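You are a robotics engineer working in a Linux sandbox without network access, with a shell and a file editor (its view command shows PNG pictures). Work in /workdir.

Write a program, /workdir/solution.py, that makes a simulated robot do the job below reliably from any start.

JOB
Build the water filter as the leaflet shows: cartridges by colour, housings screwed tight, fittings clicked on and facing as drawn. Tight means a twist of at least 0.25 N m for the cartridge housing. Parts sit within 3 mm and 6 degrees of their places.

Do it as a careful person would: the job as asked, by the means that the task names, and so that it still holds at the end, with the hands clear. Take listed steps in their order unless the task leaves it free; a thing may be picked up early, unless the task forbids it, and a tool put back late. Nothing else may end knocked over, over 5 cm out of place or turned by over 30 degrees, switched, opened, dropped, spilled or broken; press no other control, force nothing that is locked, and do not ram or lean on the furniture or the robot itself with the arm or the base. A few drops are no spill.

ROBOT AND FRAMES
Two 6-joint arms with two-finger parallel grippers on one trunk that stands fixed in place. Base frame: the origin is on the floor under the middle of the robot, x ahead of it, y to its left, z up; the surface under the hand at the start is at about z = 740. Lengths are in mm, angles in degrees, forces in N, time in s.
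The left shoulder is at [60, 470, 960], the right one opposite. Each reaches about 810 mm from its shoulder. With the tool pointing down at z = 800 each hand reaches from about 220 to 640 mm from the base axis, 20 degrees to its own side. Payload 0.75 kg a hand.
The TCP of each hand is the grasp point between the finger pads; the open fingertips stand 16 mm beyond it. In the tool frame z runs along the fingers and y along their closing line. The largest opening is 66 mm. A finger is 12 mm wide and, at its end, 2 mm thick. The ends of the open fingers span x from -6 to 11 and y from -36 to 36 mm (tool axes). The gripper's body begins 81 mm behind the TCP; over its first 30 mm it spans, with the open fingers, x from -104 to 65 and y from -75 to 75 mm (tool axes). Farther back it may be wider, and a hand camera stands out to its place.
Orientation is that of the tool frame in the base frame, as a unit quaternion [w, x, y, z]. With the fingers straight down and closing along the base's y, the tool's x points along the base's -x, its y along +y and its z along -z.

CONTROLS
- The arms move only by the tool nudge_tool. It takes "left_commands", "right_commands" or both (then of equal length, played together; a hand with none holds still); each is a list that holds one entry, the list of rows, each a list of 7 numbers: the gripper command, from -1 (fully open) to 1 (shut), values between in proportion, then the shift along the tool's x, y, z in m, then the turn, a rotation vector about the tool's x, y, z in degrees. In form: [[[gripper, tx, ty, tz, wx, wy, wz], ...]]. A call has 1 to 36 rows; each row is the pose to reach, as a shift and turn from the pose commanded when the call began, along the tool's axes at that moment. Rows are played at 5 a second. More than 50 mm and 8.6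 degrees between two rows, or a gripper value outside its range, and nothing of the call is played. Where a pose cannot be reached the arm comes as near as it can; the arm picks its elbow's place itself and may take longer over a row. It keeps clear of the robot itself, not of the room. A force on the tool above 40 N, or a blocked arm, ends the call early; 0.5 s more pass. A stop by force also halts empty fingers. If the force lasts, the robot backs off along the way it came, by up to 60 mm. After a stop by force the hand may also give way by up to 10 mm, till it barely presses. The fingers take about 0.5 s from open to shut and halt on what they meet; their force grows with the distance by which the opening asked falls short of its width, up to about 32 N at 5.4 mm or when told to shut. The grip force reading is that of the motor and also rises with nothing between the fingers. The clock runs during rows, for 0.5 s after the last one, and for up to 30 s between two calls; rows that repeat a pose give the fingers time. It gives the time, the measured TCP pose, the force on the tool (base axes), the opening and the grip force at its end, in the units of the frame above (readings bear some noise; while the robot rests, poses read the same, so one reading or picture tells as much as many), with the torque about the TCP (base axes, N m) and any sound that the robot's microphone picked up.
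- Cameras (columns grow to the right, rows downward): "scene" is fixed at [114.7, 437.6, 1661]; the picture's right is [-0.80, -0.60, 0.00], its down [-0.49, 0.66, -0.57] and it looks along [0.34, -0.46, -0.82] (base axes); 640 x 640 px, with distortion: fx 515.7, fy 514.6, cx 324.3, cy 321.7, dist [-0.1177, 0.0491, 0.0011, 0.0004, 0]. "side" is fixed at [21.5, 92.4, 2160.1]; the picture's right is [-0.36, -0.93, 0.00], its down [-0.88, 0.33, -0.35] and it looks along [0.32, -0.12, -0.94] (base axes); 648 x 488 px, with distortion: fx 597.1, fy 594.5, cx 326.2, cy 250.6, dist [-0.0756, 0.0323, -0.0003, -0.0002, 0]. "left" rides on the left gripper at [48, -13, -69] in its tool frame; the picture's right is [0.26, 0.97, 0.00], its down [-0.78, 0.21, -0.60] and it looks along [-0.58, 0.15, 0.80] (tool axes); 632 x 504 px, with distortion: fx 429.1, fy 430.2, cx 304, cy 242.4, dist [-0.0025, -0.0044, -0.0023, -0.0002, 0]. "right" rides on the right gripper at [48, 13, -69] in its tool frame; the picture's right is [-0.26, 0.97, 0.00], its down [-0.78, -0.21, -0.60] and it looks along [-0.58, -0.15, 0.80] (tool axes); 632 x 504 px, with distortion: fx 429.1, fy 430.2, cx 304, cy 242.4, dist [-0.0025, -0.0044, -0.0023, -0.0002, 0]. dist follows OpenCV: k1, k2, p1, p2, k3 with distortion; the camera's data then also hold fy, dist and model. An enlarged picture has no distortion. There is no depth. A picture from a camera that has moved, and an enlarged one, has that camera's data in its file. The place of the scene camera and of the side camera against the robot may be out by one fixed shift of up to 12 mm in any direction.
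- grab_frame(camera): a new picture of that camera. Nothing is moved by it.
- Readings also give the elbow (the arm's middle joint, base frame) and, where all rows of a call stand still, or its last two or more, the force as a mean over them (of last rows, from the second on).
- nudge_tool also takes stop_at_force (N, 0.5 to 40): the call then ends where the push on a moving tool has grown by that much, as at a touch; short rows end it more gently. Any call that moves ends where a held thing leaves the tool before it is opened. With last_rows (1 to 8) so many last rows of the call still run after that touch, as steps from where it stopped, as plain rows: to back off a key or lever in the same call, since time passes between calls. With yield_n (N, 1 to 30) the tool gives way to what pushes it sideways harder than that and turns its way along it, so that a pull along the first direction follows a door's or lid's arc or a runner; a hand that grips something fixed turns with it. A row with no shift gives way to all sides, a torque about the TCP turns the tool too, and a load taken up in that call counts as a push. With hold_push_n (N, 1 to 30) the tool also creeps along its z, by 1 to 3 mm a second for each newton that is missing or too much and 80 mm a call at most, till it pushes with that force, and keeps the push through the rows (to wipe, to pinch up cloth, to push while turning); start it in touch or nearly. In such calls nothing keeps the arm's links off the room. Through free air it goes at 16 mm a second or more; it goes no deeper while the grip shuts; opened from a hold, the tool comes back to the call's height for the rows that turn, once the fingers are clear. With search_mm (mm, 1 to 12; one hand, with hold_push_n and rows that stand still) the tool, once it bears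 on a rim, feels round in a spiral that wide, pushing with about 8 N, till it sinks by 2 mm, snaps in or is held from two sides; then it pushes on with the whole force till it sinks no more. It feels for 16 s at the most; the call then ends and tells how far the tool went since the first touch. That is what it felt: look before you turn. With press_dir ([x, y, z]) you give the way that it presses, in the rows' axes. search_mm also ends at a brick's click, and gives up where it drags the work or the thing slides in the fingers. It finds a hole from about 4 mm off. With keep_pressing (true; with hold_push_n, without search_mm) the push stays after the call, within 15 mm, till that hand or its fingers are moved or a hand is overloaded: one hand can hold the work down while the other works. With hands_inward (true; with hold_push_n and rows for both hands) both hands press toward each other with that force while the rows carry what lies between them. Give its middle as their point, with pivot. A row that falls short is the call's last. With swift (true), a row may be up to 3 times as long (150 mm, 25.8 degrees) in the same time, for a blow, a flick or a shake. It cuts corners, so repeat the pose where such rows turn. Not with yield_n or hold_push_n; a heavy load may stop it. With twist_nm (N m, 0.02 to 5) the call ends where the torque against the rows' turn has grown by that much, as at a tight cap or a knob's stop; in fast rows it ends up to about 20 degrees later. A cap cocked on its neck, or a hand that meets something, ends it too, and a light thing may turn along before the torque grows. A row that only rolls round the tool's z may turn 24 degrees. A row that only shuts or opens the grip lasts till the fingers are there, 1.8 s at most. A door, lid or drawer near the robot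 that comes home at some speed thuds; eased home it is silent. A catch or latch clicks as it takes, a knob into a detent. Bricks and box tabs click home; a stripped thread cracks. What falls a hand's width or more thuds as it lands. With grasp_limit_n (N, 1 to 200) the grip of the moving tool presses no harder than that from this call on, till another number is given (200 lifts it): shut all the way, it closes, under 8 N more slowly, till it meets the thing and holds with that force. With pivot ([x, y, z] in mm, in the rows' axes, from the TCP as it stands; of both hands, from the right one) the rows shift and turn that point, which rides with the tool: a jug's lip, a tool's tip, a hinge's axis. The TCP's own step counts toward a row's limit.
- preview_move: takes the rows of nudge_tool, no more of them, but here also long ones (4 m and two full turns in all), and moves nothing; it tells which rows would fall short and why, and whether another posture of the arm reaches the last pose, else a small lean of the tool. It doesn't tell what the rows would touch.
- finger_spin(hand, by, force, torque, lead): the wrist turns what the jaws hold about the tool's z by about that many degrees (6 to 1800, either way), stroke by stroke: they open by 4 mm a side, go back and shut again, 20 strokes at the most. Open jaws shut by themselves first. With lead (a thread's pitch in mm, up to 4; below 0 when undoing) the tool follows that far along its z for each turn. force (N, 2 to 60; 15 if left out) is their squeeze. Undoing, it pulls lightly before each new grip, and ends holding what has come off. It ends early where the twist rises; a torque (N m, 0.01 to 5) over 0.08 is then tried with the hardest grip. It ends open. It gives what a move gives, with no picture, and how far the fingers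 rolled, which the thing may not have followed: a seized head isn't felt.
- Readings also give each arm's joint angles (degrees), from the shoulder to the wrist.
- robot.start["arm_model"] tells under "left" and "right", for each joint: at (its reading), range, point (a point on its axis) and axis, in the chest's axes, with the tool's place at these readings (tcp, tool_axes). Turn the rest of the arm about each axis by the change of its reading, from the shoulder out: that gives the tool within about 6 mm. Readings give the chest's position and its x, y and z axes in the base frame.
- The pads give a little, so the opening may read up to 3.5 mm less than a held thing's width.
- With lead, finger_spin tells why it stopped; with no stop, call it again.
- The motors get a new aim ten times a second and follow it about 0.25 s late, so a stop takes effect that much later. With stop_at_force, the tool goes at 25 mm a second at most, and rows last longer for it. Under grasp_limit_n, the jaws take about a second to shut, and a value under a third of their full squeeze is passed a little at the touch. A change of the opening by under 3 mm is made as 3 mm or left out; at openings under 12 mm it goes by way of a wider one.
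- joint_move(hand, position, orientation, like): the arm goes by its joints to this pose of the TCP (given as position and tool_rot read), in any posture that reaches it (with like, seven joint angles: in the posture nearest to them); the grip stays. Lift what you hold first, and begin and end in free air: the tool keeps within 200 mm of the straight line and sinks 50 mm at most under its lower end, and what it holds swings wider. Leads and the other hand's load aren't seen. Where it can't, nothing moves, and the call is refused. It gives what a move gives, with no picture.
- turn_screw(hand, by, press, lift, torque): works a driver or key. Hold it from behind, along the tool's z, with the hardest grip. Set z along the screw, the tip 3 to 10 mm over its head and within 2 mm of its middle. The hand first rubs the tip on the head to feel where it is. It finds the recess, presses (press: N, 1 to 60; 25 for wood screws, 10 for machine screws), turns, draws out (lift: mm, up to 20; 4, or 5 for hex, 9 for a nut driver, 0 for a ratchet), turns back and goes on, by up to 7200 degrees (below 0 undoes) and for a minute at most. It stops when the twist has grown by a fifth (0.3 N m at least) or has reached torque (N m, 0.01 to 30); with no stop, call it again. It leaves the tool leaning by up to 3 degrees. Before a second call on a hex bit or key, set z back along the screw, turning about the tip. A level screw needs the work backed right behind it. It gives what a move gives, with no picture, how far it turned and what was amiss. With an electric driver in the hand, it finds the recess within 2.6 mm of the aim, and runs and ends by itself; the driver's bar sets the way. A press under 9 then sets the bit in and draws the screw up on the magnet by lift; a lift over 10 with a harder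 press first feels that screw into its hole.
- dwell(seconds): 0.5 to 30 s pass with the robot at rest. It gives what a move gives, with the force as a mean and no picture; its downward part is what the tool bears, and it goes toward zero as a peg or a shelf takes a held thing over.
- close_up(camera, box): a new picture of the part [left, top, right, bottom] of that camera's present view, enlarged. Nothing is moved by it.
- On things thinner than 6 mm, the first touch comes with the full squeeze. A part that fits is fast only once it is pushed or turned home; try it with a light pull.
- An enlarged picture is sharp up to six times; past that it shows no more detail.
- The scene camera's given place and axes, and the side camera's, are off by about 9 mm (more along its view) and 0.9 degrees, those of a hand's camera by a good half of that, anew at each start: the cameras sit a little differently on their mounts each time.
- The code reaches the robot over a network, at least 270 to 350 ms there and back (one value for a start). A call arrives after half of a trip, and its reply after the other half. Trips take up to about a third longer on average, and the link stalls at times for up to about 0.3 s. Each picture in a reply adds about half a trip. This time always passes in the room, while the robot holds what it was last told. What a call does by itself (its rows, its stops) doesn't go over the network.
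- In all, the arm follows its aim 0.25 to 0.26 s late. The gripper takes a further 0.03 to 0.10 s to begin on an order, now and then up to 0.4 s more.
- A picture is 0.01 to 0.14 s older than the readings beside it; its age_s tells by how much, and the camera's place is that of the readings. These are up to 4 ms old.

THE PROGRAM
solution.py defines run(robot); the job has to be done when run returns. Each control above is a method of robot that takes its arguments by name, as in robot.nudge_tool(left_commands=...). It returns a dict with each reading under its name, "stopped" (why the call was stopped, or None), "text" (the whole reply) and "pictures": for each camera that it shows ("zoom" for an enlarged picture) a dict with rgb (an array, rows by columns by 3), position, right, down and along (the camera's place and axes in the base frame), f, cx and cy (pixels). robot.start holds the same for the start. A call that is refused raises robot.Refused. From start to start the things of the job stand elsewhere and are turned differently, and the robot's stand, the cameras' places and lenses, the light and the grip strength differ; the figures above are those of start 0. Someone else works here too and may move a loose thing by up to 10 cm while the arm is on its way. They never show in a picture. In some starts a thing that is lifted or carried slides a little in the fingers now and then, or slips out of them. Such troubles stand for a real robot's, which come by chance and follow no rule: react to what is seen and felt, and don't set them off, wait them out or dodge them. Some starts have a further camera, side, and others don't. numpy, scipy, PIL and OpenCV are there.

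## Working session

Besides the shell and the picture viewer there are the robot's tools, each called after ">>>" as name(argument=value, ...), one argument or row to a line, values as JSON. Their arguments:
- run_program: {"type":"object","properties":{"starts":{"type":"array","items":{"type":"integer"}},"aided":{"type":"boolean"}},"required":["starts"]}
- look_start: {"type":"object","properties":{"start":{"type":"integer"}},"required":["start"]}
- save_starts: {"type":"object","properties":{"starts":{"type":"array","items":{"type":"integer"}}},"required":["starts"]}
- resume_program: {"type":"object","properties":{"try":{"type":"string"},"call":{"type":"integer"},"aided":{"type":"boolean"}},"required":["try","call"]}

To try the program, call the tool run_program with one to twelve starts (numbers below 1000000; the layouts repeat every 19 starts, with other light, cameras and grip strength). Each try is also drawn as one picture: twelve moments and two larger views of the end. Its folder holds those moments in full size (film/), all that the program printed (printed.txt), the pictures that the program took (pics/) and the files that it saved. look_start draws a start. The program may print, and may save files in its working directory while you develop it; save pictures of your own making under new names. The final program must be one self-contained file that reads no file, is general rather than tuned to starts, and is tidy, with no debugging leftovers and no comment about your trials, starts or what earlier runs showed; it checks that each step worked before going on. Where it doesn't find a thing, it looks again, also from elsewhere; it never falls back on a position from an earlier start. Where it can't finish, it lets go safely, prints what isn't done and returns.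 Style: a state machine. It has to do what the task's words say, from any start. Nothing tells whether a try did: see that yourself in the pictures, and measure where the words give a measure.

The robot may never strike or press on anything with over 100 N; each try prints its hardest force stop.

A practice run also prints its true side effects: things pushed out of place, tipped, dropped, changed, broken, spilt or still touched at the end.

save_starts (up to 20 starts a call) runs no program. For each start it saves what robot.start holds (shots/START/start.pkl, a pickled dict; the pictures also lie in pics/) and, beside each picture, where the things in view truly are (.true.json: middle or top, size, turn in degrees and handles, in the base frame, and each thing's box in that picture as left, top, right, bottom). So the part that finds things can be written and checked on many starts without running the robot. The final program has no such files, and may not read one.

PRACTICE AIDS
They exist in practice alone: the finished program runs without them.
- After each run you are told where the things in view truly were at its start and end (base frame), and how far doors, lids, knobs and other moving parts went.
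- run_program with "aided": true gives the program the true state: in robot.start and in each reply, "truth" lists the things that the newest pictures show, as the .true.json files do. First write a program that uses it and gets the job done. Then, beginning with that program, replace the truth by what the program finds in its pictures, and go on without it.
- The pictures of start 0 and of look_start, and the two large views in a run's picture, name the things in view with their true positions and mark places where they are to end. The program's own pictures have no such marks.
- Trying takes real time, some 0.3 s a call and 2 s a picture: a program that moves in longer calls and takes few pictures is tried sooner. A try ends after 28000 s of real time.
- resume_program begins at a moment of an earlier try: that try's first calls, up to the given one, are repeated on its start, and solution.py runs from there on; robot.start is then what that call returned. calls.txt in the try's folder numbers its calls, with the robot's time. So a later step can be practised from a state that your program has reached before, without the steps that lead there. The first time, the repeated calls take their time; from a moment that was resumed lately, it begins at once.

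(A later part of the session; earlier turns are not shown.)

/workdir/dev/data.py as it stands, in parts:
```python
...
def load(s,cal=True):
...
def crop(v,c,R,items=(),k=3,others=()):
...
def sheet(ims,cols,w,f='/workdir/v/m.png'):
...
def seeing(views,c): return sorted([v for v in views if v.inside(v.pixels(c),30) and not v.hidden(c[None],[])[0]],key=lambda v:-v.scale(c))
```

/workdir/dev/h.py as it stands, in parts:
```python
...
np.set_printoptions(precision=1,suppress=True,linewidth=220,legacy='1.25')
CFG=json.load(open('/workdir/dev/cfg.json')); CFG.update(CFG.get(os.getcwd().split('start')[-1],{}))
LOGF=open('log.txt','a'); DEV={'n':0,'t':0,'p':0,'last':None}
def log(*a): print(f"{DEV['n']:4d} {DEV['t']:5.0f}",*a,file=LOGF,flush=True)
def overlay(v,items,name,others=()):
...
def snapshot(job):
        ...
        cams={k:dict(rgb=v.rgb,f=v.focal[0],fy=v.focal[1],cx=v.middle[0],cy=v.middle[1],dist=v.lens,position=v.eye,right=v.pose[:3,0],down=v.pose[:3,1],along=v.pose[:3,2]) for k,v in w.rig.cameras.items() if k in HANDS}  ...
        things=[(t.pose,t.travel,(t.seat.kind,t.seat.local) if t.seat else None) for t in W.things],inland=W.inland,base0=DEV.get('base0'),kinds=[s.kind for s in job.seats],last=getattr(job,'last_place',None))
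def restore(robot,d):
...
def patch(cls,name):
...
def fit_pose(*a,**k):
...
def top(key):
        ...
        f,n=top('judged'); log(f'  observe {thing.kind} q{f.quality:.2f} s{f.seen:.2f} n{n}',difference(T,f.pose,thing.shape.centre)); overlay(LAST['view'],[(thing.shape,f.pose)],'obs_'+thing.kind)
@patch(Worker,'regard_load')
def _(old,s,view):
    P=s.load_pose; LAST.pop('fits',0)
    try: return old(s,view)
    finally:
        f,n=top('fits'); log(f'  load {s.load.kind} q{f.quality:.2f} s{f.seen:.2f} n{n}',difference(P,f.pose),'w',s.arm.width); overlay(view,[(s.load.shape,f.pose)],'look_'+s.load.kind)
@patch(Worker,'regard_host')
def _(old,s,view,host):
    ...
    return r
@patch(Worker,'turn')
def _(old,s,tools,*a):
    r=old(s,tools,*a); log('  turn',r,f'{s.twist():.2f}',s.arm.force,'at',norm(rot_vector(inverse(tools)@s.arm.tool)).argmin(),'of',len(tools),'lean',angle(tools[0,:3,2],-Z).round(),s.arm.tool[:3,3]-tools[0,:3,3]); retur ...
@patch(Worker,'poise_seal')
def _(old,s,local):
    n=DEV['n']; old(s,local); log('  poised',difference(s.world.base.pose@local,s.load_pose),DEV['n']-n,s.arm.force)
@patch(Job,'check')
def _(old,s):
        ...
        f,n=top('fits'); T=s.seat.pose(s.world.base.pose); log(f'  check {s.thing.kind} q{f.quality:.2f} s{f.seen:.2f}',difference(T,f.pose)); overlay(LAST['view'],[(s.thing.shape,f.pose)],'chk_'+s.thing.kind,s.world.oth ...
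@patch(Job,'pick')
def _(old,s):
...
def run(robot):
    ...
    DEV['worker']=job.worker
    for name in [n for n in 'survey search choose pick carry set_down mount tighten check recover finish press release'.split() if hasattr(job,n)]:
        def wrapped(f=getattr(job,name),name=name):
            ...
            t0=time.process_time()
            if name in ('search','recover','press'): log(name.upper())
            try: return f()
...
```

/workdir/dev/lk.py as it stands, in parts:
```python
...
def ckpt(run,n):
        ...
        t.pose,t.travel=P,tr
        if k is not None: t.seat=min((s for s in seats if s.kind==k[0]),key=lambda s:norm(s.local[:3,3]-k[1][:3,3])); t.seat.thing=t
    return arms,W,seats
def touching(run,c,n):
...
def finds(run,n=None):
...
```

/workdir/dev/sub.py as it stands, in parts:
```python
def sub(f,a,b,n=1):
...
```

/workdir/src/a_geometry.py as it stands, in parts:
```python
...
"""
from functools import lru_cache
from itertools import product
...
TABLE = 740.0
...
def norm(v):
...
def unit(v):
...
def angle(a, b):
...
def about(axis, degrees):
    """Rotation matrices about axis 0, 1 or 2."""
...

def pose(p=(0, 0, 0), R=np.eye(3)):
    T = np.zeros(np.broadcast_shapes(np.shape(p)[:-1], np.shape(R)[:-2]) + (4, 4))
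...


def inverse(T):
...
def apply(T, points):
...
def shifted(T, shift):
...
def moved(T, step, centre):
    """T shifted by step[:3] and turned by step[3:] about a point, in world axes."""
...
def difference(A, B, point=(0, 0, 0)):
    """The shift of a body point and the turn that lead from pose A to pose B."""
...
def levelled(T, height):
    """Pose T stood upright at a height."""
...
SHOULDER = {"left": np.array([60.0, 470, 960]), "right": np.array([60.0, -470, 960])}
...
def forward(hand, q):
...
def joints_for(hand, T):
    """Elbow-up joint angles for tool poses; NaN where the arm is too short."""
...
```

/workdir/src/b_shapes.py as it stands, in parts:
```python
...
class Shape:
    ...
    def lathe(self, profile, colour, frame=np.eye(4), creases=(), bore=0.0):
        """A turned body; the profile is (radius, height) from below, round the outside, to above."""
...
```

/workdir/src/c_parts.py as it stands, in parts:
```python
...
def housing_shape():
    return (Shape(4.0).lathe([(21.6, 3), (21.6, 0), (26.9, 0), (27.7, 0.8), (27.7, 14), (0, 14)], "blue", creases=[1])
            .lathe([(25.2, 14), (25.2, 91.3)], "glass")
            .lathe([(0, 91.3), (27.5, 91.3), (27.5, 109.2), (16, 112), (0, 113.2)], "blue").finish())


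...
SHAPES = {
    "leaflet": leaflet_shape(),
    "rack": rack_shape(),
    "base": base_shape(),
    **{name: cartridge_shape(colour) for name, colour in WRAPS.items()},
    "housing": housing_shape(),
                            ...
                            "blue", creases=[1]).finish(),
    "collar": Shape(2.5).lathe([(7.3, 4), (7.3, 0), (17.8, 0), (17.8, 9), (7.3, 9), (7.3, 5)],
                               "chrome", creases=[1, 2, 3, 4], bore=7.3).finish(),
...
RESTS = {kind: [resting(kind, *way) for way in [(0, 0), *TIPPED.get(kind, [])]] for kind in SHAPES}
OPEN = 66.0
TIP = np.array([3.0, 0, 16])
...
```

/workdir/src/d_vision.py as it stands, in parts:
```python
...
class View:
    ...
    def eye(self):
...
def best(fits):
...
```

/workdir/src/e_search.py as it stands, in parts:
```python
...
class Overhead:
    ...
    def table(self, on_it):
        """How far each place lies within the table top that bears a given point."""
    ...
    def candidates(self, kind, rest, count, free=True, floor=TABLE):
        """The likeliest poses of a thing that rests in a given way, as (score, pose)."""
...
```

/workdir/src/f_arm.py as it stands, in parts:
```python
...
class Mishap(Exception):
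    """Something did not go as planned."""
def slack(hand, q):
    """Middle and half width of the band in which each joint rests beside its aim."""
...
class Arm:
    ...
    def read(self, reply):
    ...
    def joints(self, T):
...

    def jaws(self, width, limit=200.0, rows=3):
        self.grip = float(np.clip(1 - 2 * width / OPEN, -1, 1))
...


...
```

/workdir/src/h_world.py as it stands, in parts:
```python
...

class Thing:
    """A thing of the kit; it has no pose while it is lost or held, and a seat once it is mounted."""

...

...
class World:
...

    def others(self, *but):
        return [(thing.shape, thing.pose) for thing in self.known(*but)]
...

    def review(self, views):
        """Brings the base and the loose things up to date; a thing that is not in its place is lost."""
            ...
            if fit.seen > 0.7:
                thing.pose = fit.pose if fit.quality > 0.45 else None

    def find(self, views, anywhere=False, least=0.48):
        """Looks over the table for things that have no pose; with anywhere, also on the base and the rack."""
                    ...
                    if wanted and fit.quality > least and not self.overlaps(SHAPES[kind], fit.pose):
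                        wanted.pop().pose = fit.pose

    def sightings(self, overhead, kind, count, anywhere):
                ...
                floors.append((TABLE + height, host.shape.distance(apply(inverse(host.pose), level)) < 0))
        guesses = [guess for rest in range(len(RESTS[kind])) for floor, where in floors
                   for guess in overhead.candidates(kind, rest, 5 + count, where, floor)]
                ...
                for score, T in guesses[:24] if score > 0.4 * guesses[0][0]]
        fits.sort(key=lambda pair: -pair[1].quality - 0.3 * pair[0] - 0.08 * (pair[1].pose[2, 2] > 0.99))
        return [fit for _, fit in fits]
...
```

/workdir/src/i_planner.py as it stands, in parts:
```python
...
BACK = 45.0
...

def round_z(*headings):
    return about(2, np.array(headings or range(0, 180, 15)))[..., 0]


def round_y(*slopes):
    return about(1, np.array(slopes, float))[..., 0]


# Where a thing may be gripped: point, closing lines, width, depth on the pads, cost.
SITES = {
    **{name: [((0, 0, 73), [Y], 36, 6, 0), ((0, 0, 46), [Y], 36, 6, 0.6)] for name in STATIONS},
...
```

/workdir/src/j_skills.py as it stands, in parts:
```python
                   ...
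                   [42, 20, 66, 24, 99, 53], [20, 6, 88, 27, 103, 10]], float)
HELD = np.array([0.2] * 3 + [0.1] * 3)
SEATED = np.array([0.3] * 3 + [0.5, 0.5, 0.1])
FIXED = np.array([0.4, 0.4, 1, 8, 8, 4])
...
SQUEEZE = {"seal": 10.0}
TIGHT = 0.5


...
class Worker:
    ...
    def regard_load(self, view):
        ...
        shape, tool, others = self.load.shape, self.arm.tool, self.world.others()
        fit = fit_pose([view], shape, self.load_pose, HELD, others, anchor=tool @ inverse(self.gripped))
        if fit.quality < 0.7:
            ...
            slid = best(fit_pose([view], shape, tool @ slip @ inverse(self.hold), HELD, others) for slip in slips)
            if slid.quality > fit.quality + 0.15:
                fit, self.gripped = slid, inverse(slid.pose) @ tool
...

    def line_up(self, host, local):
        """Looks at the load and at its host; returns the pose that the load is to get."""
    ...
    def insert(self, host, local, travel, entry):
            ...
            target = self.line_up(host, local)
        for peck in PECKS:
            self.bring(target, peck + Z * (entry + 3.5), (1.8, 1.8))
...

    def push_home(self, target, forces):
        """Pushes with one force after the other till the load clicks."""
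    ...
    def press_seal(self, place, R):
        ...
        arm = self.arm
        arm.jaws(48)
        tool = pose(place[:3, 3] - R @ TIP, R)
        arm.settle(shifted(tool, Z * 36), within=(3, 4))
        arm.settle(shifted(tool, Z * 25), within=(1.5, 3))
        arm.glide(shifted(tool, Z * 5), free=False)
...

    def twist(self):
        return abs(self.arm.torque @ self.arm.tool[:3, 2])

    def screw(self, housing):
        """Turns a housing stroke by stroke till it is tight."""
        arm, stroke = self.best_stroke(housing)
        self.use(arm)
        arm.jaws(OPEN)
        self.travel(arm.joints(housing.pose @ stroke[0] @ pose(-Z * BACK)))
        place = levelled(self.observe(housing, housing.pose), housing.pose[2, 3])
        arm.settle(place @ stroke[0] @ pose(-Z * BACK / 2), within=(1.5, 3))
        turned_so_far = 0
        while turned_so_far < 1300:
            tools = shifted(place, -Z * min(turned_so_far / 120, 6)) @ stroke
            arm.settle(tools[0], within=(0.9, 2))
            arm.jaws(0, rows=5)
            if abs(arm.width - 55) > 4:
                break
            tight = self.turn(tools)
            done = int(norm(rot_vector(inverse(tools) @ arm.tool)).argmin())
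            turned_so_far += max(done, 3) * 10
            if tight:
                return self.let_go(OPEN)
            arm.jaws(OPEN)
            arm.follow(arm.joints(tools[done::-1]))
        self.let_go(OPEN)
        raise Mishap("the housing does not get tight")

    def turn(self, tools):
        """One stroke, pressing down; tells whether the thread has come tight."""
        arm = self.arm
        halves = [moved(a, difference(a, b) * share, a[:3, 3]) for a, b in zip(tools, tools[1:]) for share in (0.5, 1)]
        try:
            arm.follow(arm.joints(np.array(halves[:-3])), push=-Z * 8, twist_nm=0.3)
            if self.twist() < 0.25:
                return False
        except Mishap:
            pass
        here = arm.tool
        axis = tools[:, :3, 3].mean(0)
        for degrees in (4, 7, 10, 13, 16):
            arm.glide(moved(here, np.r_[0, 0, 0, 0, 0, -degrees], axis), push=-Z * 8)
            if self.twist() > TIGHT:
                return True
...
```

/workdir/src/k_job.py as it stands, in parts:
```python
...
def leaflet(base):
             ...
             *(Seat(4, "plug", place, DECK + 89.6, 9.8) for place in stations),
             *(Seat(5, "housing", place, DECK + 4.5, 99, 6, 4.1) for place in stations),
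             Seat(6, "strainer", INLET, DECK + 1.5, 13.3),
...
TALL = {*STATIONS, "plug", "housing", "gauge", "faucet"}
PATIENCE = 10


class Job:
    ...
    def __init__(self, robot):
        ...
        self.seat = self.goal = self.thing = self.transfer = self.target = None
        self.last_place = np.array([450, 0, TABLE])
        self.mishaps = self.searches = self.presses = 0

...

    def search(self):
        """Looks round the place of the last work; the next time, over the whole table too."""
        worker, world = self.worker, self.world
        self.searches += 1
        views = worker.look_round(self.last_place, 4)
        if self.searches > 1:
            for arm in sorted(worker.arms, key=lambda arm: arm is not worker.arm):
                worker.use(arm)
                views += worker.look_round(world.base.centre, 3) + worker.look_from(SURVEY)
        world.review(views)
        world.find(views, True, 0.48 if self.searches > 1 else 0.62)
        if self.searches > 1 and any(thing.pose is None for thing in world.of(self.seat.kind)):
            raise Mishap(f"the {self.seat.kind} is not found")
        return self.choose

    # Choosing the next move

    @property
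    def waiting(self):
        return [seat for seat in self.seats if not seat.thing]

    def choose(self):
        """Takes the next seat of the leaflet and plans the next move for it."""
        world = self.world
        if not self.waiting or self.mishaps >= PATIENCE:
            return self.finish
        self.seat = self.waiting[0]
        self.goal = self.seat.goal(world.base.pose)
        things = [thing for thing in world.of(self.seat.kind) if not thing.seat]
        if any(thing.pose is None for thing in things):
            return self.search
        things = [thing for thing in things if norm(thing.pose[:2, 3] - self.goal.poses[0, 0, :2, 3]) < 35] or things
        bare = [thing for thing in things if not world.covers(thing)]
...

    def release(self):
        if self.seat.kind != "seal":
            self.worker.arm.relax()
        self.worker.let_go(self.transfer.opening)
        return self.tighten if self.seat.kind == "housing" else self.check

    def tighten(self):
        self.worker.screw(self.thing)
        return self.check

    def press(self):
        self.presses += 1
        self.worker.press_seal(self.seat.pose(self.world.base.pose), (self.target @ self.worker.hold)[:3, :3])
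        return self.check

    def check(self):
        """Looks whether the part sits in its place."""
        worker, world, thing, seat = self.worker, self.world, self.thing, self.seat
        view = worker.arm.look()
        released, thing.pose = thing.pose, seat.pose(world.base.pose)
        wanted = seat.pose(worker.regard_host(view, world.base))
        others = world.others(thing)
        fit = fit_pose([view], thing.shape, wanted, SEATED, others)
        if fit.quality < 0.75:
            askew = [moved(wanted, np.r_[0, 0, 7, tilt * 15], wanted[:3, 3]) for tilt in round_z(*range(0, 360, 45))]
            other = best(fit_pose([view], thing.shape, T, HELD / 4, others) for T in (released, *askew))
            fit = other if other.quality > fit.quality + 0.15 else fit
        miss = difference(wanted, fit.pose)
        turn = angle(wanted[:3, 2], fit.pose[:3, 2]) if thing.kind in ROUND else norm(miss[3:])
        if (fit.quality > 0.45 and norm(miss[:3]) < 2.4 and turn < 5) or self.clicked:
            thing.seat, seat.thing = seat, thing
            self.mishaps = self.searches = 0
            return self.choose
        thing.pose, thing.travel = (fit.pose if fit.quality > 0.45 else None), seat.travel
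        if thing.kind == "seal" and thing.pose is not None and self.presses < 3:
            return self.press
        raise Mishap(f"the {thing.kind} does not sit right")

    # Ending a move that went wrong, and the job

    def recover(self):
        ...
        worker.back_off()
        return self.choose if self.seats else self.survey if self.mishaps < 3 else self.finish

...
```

View /workdir/v/a.png

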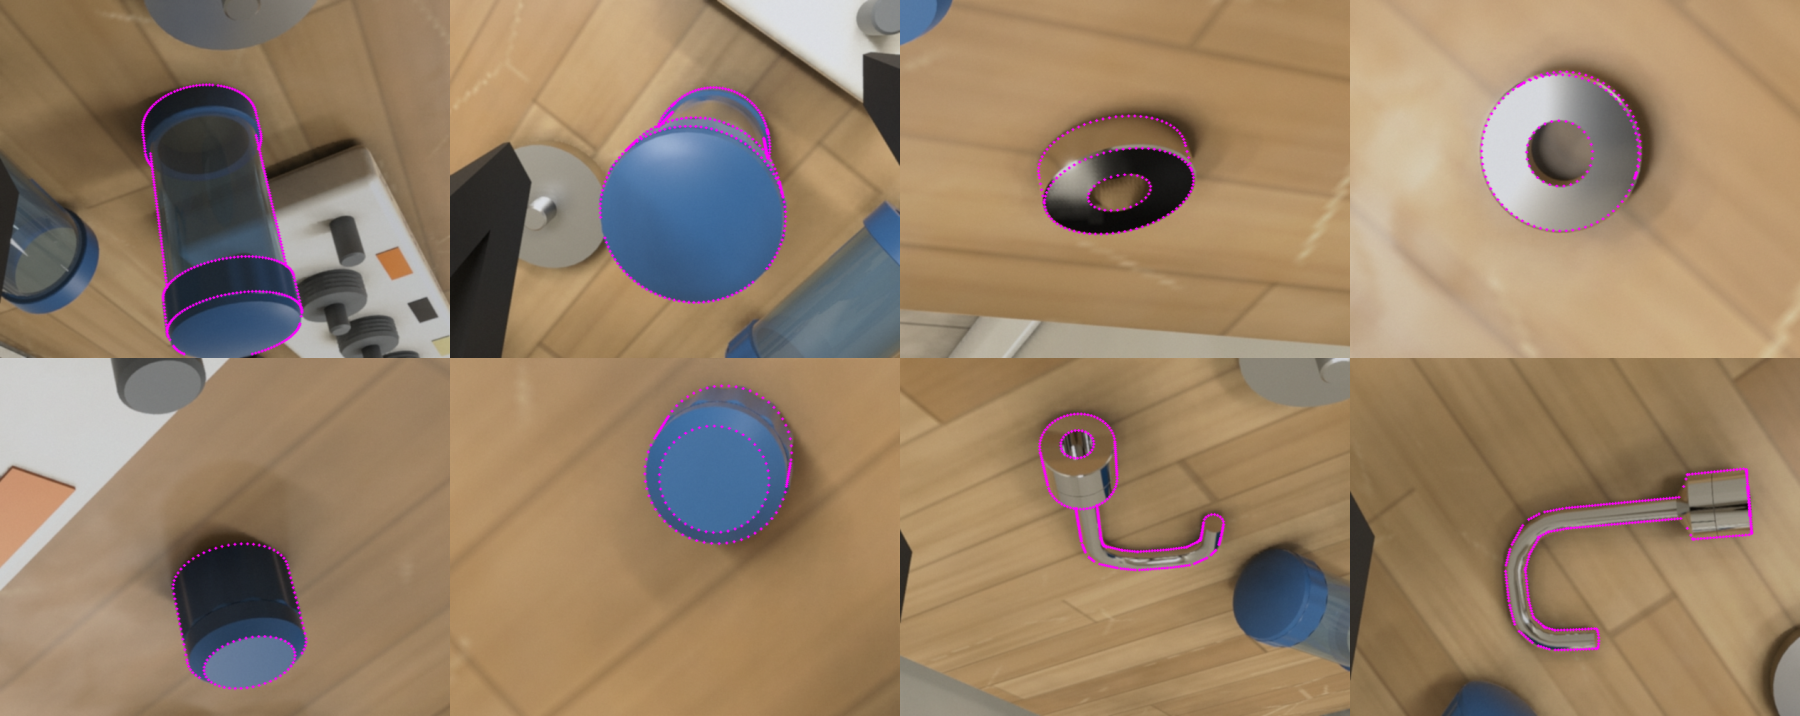

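```bash
cd /workdir && cat >> dev/sub.py <<'E'
def between(f,a,b,new):
    s=open(f).read(); assert s.count(a)==1,(a,s.count(a)); i=s.index(a); j=s.index(b,i+1) if b else len(s); open(f,'w').write(s[:i]+new+s[j:])
E
cat > /tmp/e.py <<'E'
import sys; sys.path.insert(0,'dev')
from sub import *
P='src/c_parts.py'; A='src/f_arm.py'; W='src/h_world.py'; S='src/j_skills.py'; J='src/k_job.py'
sub(P,'''            .lathe([(25.2, 14), (25.2, 91.3)], "glass")
            .lathe([(0, 91.3), (27.5, 91.3), (27.5, 109.2), (16, 112), (0, 113.2)], "blue").finish())''','''            .lathe([(25.3, 14), (25.3, 91.6)], "glass")
            .lathe([(0, 91.6), (27.5, 91.6), (27.5, 106.9), (26, 110.4), (16, 112.2), (0, 113.2)], "blue").finish())''')
sub(P,'[(7.3, 4), (7.3, 0), (17.8, 0), (17.8, 9), (7.3, 9), (7.3, 5)]','[(7.3, 4), (7.3, 0), (17.8, 0), (17.4, 9), (7.3, 9), (7.3, 5)]')
sub(A,'''    def jaws(self''','''    def seek(self):
        """Lets the robot feel round for a hole under the load. Only a stop tells where that leaves the aim,
        so a seek in vain is followed by a light touch."""
        down = -forward(self.hand, self.aim)[2, :3]
        with suppress(Mishap):
            self.send([self.aim] * 6, hold_push_n=6, search_mm=4, press_dir=down.tolist())
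            self.send([joints_for(self.hand, shifted(forward(self.hand, self.aim), -Z * depth)) for depth in (3, 6, 9)],
                      stop_at_force=0.5)
            self.aim, self.doubt = self.q - sum(slack(self.hand, self.q)) * [0, 0, 1, 1, 1, 0], 8.0

    def jaws(self''')
sub(A,"            self.aim, self.doubt = self.q - sum(slack(self.hand, self.q)) * [0, 0, 1, 1, 1, 0], 8.0\n","            self.aim, self.doubt = self.q, 8.0\n")
sub('src/a_geometry.py','from functools','from contextlib import suppress\nfrom functools')

sub(W,'''class Thing:''','''def rocked(views, kind, fit, others):
    """A poor fit of a lying thing tried again with the thing tipped a little: it may rest on something."""
    if fit.pose[2, 2] > 0.9 or not 0.35 < fit.quality < 0.75:
        return fit
    shape = SHAPES[kind]
    tipped = [moved(fit.pose, np.r_[0, 0, 0, axis * 9], apply(fit.pose, shape.centre)) for axis in round_z(*range(0, 360, 60))]
    other = best(judge(views, kind, shifted(T, Z * (TABLE - apply(T, shape.cloud)[:, 2].min())), others, 5) for T in tipped)
    return other if other.quality > fit.quality + 0.03 else fit


class Thing:''')
sub('src/i_planner.py','''def round_z(*headings):
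    return about(2, np.array(headings or range(0, 180, 15)))[..., 0]


def round_y(*slopes):
    return about(1, np.array(slopes, float))[..., 0]


''','')
sub('src/a_geometry.py','''def pose(p=''','''def round_z(*headings):
    """Level directions."""
    return about(2, np.array(headings or range(0, 180, 15)))[..., 0]


def round_y(*slopes):
    return about(1, np.array(slopes, float))[..., 0]


def pose(p=''')
between(W,'    def review(self, views):','    def find(self','''    def locate_base(self, views):
        """Follows the base if it has been pushed."""
        fit = judge(views, "base", self.base.pose, self.others(self.base), 12, range(-4, 5, 2))
        if fit.seen > 0.3:
            base = fit.pose if fit.quality > 0.5 else spot_base(views)
            if base is not None and norm(difference(self.base.pose, base) * [1, 1, 0, 0, 0, 3]) > 1.5:
                self.move_base(base)

    def review(self, views):
        """Brings the loose things up to date; one that is not in its place is lost."""
        for thing in self.loose():
            fit = judge(views, thing.kind, thing.pose, self.others(thing))
            if fit.seen > 0.7:
                thing.pose = fit.pose if fit.quality > 0.45 else None

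''')
sub(W,"                        wanted.pop().pose = fit.pose","                        wanted.pop().pose = rocked(views, kind, fit, self.others()).pose")
between(W,'        guesses = [guess for rest in','        fits.sort(','''        rests = [1, 2] if kind == "faucet" else range(len(RESTS[kind]))
        reach, turns, more = (18, range(-15, 16, 5), 9) if kind == "faucet" else (0, (), 5)
        guesses = [guess for rest in rests for floor, where in floors
                   for guess in overhead.candidates(kind, rest, more + count, where, floor)]
        guesses = [(score, T) for score, T in guesses if score > 0.15 and not self.overlaps(SHAPES[kind], T)]
        guesses.sort(key=lambda guess: -guess[0])
        fits = [(score, judge(overhead.views, kind, T, self.others(), reach, turns))
                for score, T in guesses[:5 * more] if score > 0.4 * guesses[0][0]]
''')
sub(W,'''    def others(self, *but):''','''    def missing(self):
        return {thing for thing in self.things if thing.pose is None}

    def others(self, *but):''')

sub(S,'''HELD = np.array([0.2] * 3 + [0.1] * 3)
''','''HELD = np.array([1.5] * 3 + [2.0] * 3)
SLIPPED = np.array([0.2] * 3 + [0.1] * 3)
''')
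sub(S,'TIGHT = 0.5\n','TIGHT = 0.38\n')
sub(S,'''        thing.pose = fit.pose if fit.quality > 0.45 else None
        if thing.pose is None:''','''            fit = rocked(views, kind, fit, others)
        thing.pose = fit.pose if fit.quality > 0.45 else None
        if thing.pose is None:''')
between(S,'        fit = fit_pose([view], shape, self.load_pose, HELD','            if slid.quality','''        grip = apply(self.hold, TIP / 2)
        fit = fit_pose([view], shape, self.load_pose, HELD, others, anchor=tool @ inverse(self.gripped), pivot=grip)
        if fit.quality < 0.7:
            slips = [moved(np.eye(4), np.array([x, 0, z, 0, turn, 0.0]), TIP / 2)
                     for x, z, turn in product((-5, 0, 5), (-4, 0, 4), (-15, 0, 15))]
            slid = best(fit_pose([view], shape, tool @ slip @ inverse(self.hold), SLIPPED, others, pivot=grip) for slip in slips)
''')
between(S,'        for peck in PECKS:','    def push_home','''        inside = min(4, 0.55 * entry)
        for count, peck in enumerate(PECKS):
            self.bring(target, peck + Z * (entry + 3.5), (1.8, 1.8))
            if self.sink(shifted(target, peck)) > entry - 3 and count % 3 == 2:
                self.arm.seek()
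                if self.height_over(target) < entry - 3:
                    self.sink(target)
            if self.height_over(target) < inside:
                return target
            self.arm.glide(shifted(target, Z * (entry + 7)) @ self.hold)
            self.gripped = self.hold
            target = self.line_up(host, local)
        raise Mishap(f"the {self.load.kind} does not go on")

''')
sub(S,'''        arm.jaws(48)
        tool = pose(place[:3, 3] - R @ TIP, R)
''','''        arm.jaws(48)
        tool = pose(place[:3, 3] - R @ TIP, R)
        self.travel(arm.joints(shifted(tool, Z * 50)))
''')
between(S,'    def twist(self):',None,'''    def screw(self, housing):
        """Turns a housing stroke by stroke; tells whether it has come tight."""
        arm, stroke = self.best_stroke(housing)
        self.use(arm)
        arm.jaws(OPEN)
        self.travel(arm.joints(housing.pose @ stroke[0] @ pose(-Z * BACK)))
        place = levelled(self.regard_host(arm.look(), housing), housing.pose[2, 3] + 3)
        arm.settle(place @ stroke[0] @ pose(-Z * BACK / 2), within=(1.5, 3))
        twists, tight = [], False
        for turned_so_far in range(0, 1200, 10 * len(stroke) - 10):
            arm.settle(place @ stroke[0], within=(1.2, 2))
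            arm.jaws(0, rows=5)
            if abs(arm.width - 55) > 4:
                raise Mishap("the fingers missed the housing")
            place = self.centred(place)
            tools = place @ stroke
            done, tight = self.turn(tools, 3 if turned_so_far < 450 else 1, twists)
            arm.relax()
            place = self.centred(place)
            arm.jaws(OPEN)
            if tight:
                break
            arm.follow(arm.joints(place @ stroke[done::-1]))
        arm.glide(arm.tool @ pose(-Z * BACK))
        return tight

    def centred(self, place):
        """A place moved to midway between the shut fingers."""
        tool = self.arm.tool
        across = unit(tool[:3, 1] * [1, 1, 0])
        return shifted(place, across * np.clip((tool[:3, 3] - place[:3, 3]) @ across, -3, 3))

    def turn(self, tools, pace, twists):
        """One stroke, so many poses at a time, under a light push. The twist is measured against that
        of the free thread; returns the last pose reached and whether the twist was that of a tight one."""
        path = [moved(a, difference(a, b) * share, a[:3, 3]) for a, b in zip(tools, tools[1:]) for share in (0.5, 1)]
        for first in range(0, len(path), 2 * pace):
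            self.arm.follow(self.arm.joints(np.array(path[first:first + 2 * pace])), push=-Z * 3)
            twists.append(self.arm.torque[2])
            over = np.array(twists[-3:]) - min(np.median(twists), 0.2)
            if over[-1] > TIGHT or (len(over) == 3 and over.min() > 0.75 * TIGHT):
                return first // 2, True
        return len(tools) - 1, False
''')

sub(J,'DECK + 4.5, 99, 6, 4.1)','DECK + 4.5, 101, 4, 6.1)')
sub(J,'''        self.last_place = np.array([450, 0, TABLE])
''','''        self.last_place, self.sought = None, set()
''')
between(J,'    def search(self):','    # Choosing the next move','''    def search(self):
        """Looks for what is missing round the place of the last work; the next time, over the whole table."""
        worker, world = self.worker, self.world
        self.searches += 1 if self.last_place is not None else 2
        views = worker.look_round(self.last_place, 4) if self.last_place is not None else []
        if self.searches > 1:
            for arm in sorted(worker.arms, key=lambda arm: arm is not worker.arm):
                worker.use(arm)
                for x, y in LOOKOUTS:
                    views += worker.look_round(np.array([x, y * np.sign(SHOULDER[arm.hand][1]), TABLE]), 3)
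                views += worker.look_from(SURVEY if self.searches > 2 else [])
        world.locate_base(views)
        world.review(views)
        world.find(views, True, 0.48 if self.searches > 1 else 0.62)
        if self.searches > 1:
            self.sought = world.missing()
            if any(thing.kind == self.seat.kind for thing in self.sought):
                raise Mishap(f"the {self.seat.kind} is not found")
        return self.choose

    def locate(self):
        """Looks at the base again after something that may have pushed it."""
        self.world.locate_base(self.worker.look_round(self.world.base.centre, 2))
        return self.choose

''')
sub(J,'PATIENCE = 10\n','LOOKOUTS = ((330, 130), (330, 430), (580, 500), (620, 200))\nPATIENCE = 10\n')
sub(J,'''        things = [thing for thing in world.of(self.seat.kind) if not thing.seat]
        if any(thing.pose is None for thing in things):
            return self.search
''','''        for thing in world.of("housing"):
            if thing.seat is self.seat:
                self.thing = thing
                return self.tighten
        things = [thing for thing in world.of(self.seat.kind) if not thing.seat]
        if world.missing() - (self.sought - set(things)):
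            return self.search
''')
between(J,'    def release(self):','    # Ending a move that','''    def release(self):
        if self.seat.kind != "seal":
            self.worker.arm.relax()
        self.worker.let_go(self.transfer.opening)
        if self.seat.kind != "housing":
            return self.check
        self.thing.seat, self.thing.pose = self.seat, self.seat.pose(self.world.base.pose)
        return self.tighten

    def tighten(self):
        if not self.worker.screw(self.thing):
            self.thing.seat, self.thing.pose, self.thing.travel = None, None, self.seat.travel
            raise Mishap("the housing does not get tight")
        self.accept()
        return self.locate

    def press(self):
        self.presses += 1
        self.worker.press_seal(self.seat.pose(self.world.base.pose), (self.target @ self.worker.hold)[:3, :3])
        return self.check

    def check(self):
        """Looks whether the part sits in its place; in doubt, from other sides too."""
        worker, world, thing, seat = self.worker, self.world, self.thing, self.seat
        released, thing.pose = thing.pose, seat.pose(world.base.pose)
        if self.clicked:
            self.accept()
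            return self.locate
        view = worker.arm.look()
        fit, sits = worker.inspect([view], thing, seat.pose(worker.regard_host(view, world.base)), released)
        if not sits and (fit.quality < 0.85 or thing.kind != "seal"):
            views = worker.look_round(thing.centre, 3)
            world.locate_base(views)
            fit, sits = worker.inspect(views, thing, seat.pose(world.base.pose), released)
        if sits:
            self.accept()
            return self.choose
        thing.pose, thing.travel = (fit.pose if fit.quality > 0.45 else None), seat.travel
        if thing.kind == "seal" and thing.pose is not None and self.presses < 3:
            return self.press
        raise Mishap(f"the {thing.kind} does not sit right")

    def accept(self):
        self.thing.seat, self.seat.thing = self.seat, self.thing
        self.thing.pose = self.seat.pose(self.world.base.pose)
        self.mishaps = self.searches = 0

''')
sub(S,'''    def line_up(self''','''    def inspect(self, views, thing, wanted, released):
        """The fit of a part that has been let go, and whether it sits as wanted."""
        others = self.world.others(thing)
        fit = fit_pose(views, thing.shape, wanted, SEATED, others)
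        if fit.quality < 0.75:
            askew = [moved(wanted, np.r_[0, 0, 7, tilt * 15], wanted[:3, 3]) for tilt in round_z(*range(0, 360, 45))]
            other = best(fit_pose(views, thing.shape, T, SLIPPED / 4, others) for T in (released, *askew))
            fit = other if other.quality > fit.quality + 0.15 else fit
        miss = norm(difference(wanted, fit.pose)[:3])
        return fit, fit.quality > 0.45 and miss < 2.4 and angle(wanted[:3, 2], fit.pose[:3, 2]) < 5

    def line_up(self''')
sub(J,"        return self.choose if self.seats else","        return self.locate if self.seats else")
H='dev/h.py'
between(H,"@patch(Worker,'turn')","@patch(Worker,'poise_seal')","""@patch(Worker,'turn')
def _(old,s,tools,pace,tw):
    n=len(tw); r=old(s,tools,pace,tw); log('  turn',r,(np.array(tw[n:])*100).round().astype(int),'F',s.arm.force,'lean',angle(tools[0,:3,2],-Z).round(),tools[0,:3,3],s.arm.tool[:3,3]-tools[0,:3,3]); return r
@patch(Arm,'seek')
def _(old,s):
    T=s.tool; old(s); log('  SEEK',difference(T,s.tool)[:3])
""")
between(H,"@patch(Job,'check')","@patch(Job,'pick')","""@patch(Worker,'inspect')
def _(old,s,views,thing,T,rel):
    f,ok=old(s,views,thing,T,rel); log(f'  check {thing.kind} {ok} q{f.quality:.2f} s{f.seen:.2f}',difference(T,f.pose)); overlay(views[-1],[(thing.shape,f.pose)],'chk_'+thing.kind,s.world.others(thing)); return f,ok
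@patch(World,'locate_base')
def _(old,s,views):
    T=s.base.pose; LAST.pop('judged',0); old(s,views); f,n=top('judged'); log(f'  locate q{f.quality:.2f} s{f.seen:.2f}',difference(T,f.pose),'moved' if s.base.pose is not T else '')
""")
between(H,"@patch(Worker,'regard_load')","@patch(Worker,'regard_host')","""@patch(Worker,'regard_load')
def _(old,s,view):
    P=s.load_pose; LAST.pop('fits',0)
    try: return old(s,view)
    finally:
        q=LAST['fits'][0].quality; f,n=top('fits'); log(f'  load {s.load.kind} q{q:.2f}'+(f'/{f.quality:.2f}' if n>1 else ''),f's{f.seen:.2f}',difference(P,s.load_pose),'w',s.arm.width); overlay(view,[(s.load.shape,s.load_pose)],'look_'+s.load.kind)
""")
sub(H,"finish press release'","finish press release locate'")
sub(H,"(t.seat.kind,t.seat.local) if t.seat else None)","(t.seat.kind,t.seat.local,t.seat.thing is t) if t.seat else None)")
sub(H,"t.seat.thing=t\n","t.seat.thing=t if len(k)<3 or k[2] else None\n")
sub(H,"            if name in ('search'","            if name=='tighten': log('TIGHTEN')\n            if name in ('search'")
E
python3 /tmp/e.py && dev/build.sh && cat > /tmp/q.py <<'E'
import sys; sys.path.insert(0,'/workdir/dev')
from lk import *
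from data import sheet,crop,seeing
ims=[]
for run in sys.argv[1:]:
    views,W,a=finds(run); fs=[f for f in sorted(glob.glob(f'/workdir/runs/{run}/pics/*.png')) if '000_' not in f]
    for v,f in zip(views,fs): v.rgb=np.ascontiguousarray(cv2.imread(f)[...,::-1])
    t0=time.time(); W.find(views); t0=time.time()-t0; t=W.of('faucet')[0]
    print(run,round(t0),[x.kind for x in W.missing()],t.centre,t.pose[2,:3],' '.join(f"{x.kind[:4]}{judge(views,x.kind,x.pose,W.others(x)).quality*100:.0f}" for x in W.known()))
    sheet([crop(v,t.centre,90,[(t.shape,t.pose)]) for v in seeing(views,t.centre)[:4]],4,300,f'/workdir/v/f{run}.png')
E
cp /tmp/q.py dev/t5.py; dev/par.sh t5.py 034_start37 034_start32 034_start46 034_start34; python3 dev/mont.py v/m.png 1 1200 v/f034_start*.png
```

```text
2249 solution.py
034_start37 30 [] [ 413.3  -445.03  757.24] [-0.15  0.99 -0.  ] base92 leaf89 rack95 seal92 seal93 seal95 hous87 hous82 hous84 plug84 plug86 plug94 cap95 gaug82 stra70 resi72 carb72 sedi79 elbo81 fauc80 stan81 coll86 coll83
034_start32 33 [] [ 472.62 -422.03  752.86] [ 0.01  1.   -0.09] base89 leaf95 rack97 seal95 seal98 seal97 hous77 hous79 hous80 plug90 plug87 plug95 cap92 gaug73 stra93 resi72 carb78 sedi79 elbo75 fauc76 stan81 coll82 coll86
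034_start46 30 [] [ 344.23 -304.01  756.65] [ 0.21  0.96 -0.16] base88 leaf92 rack96 seal94 seal95 seal97 hous76 hous87 hous78 plug90 plug88 plug91 cap79 gaug73 stra86 resi67 carb73 sedi70 elbo85 fauc75 stan85 coll82 coll77
034_start34 30 [] [ 338.16 -360.16  751.94] [-0.01  0.99 -0.11] base93 leaf91 rack96 seal95 seal96 seal98 hous88 hous80 hous83 plug90 plug91 plug94 cap94 gaug75 stra91 resi76 carb75 sedi77 elbo93 fauc75 stan93 coll88 coll84
```

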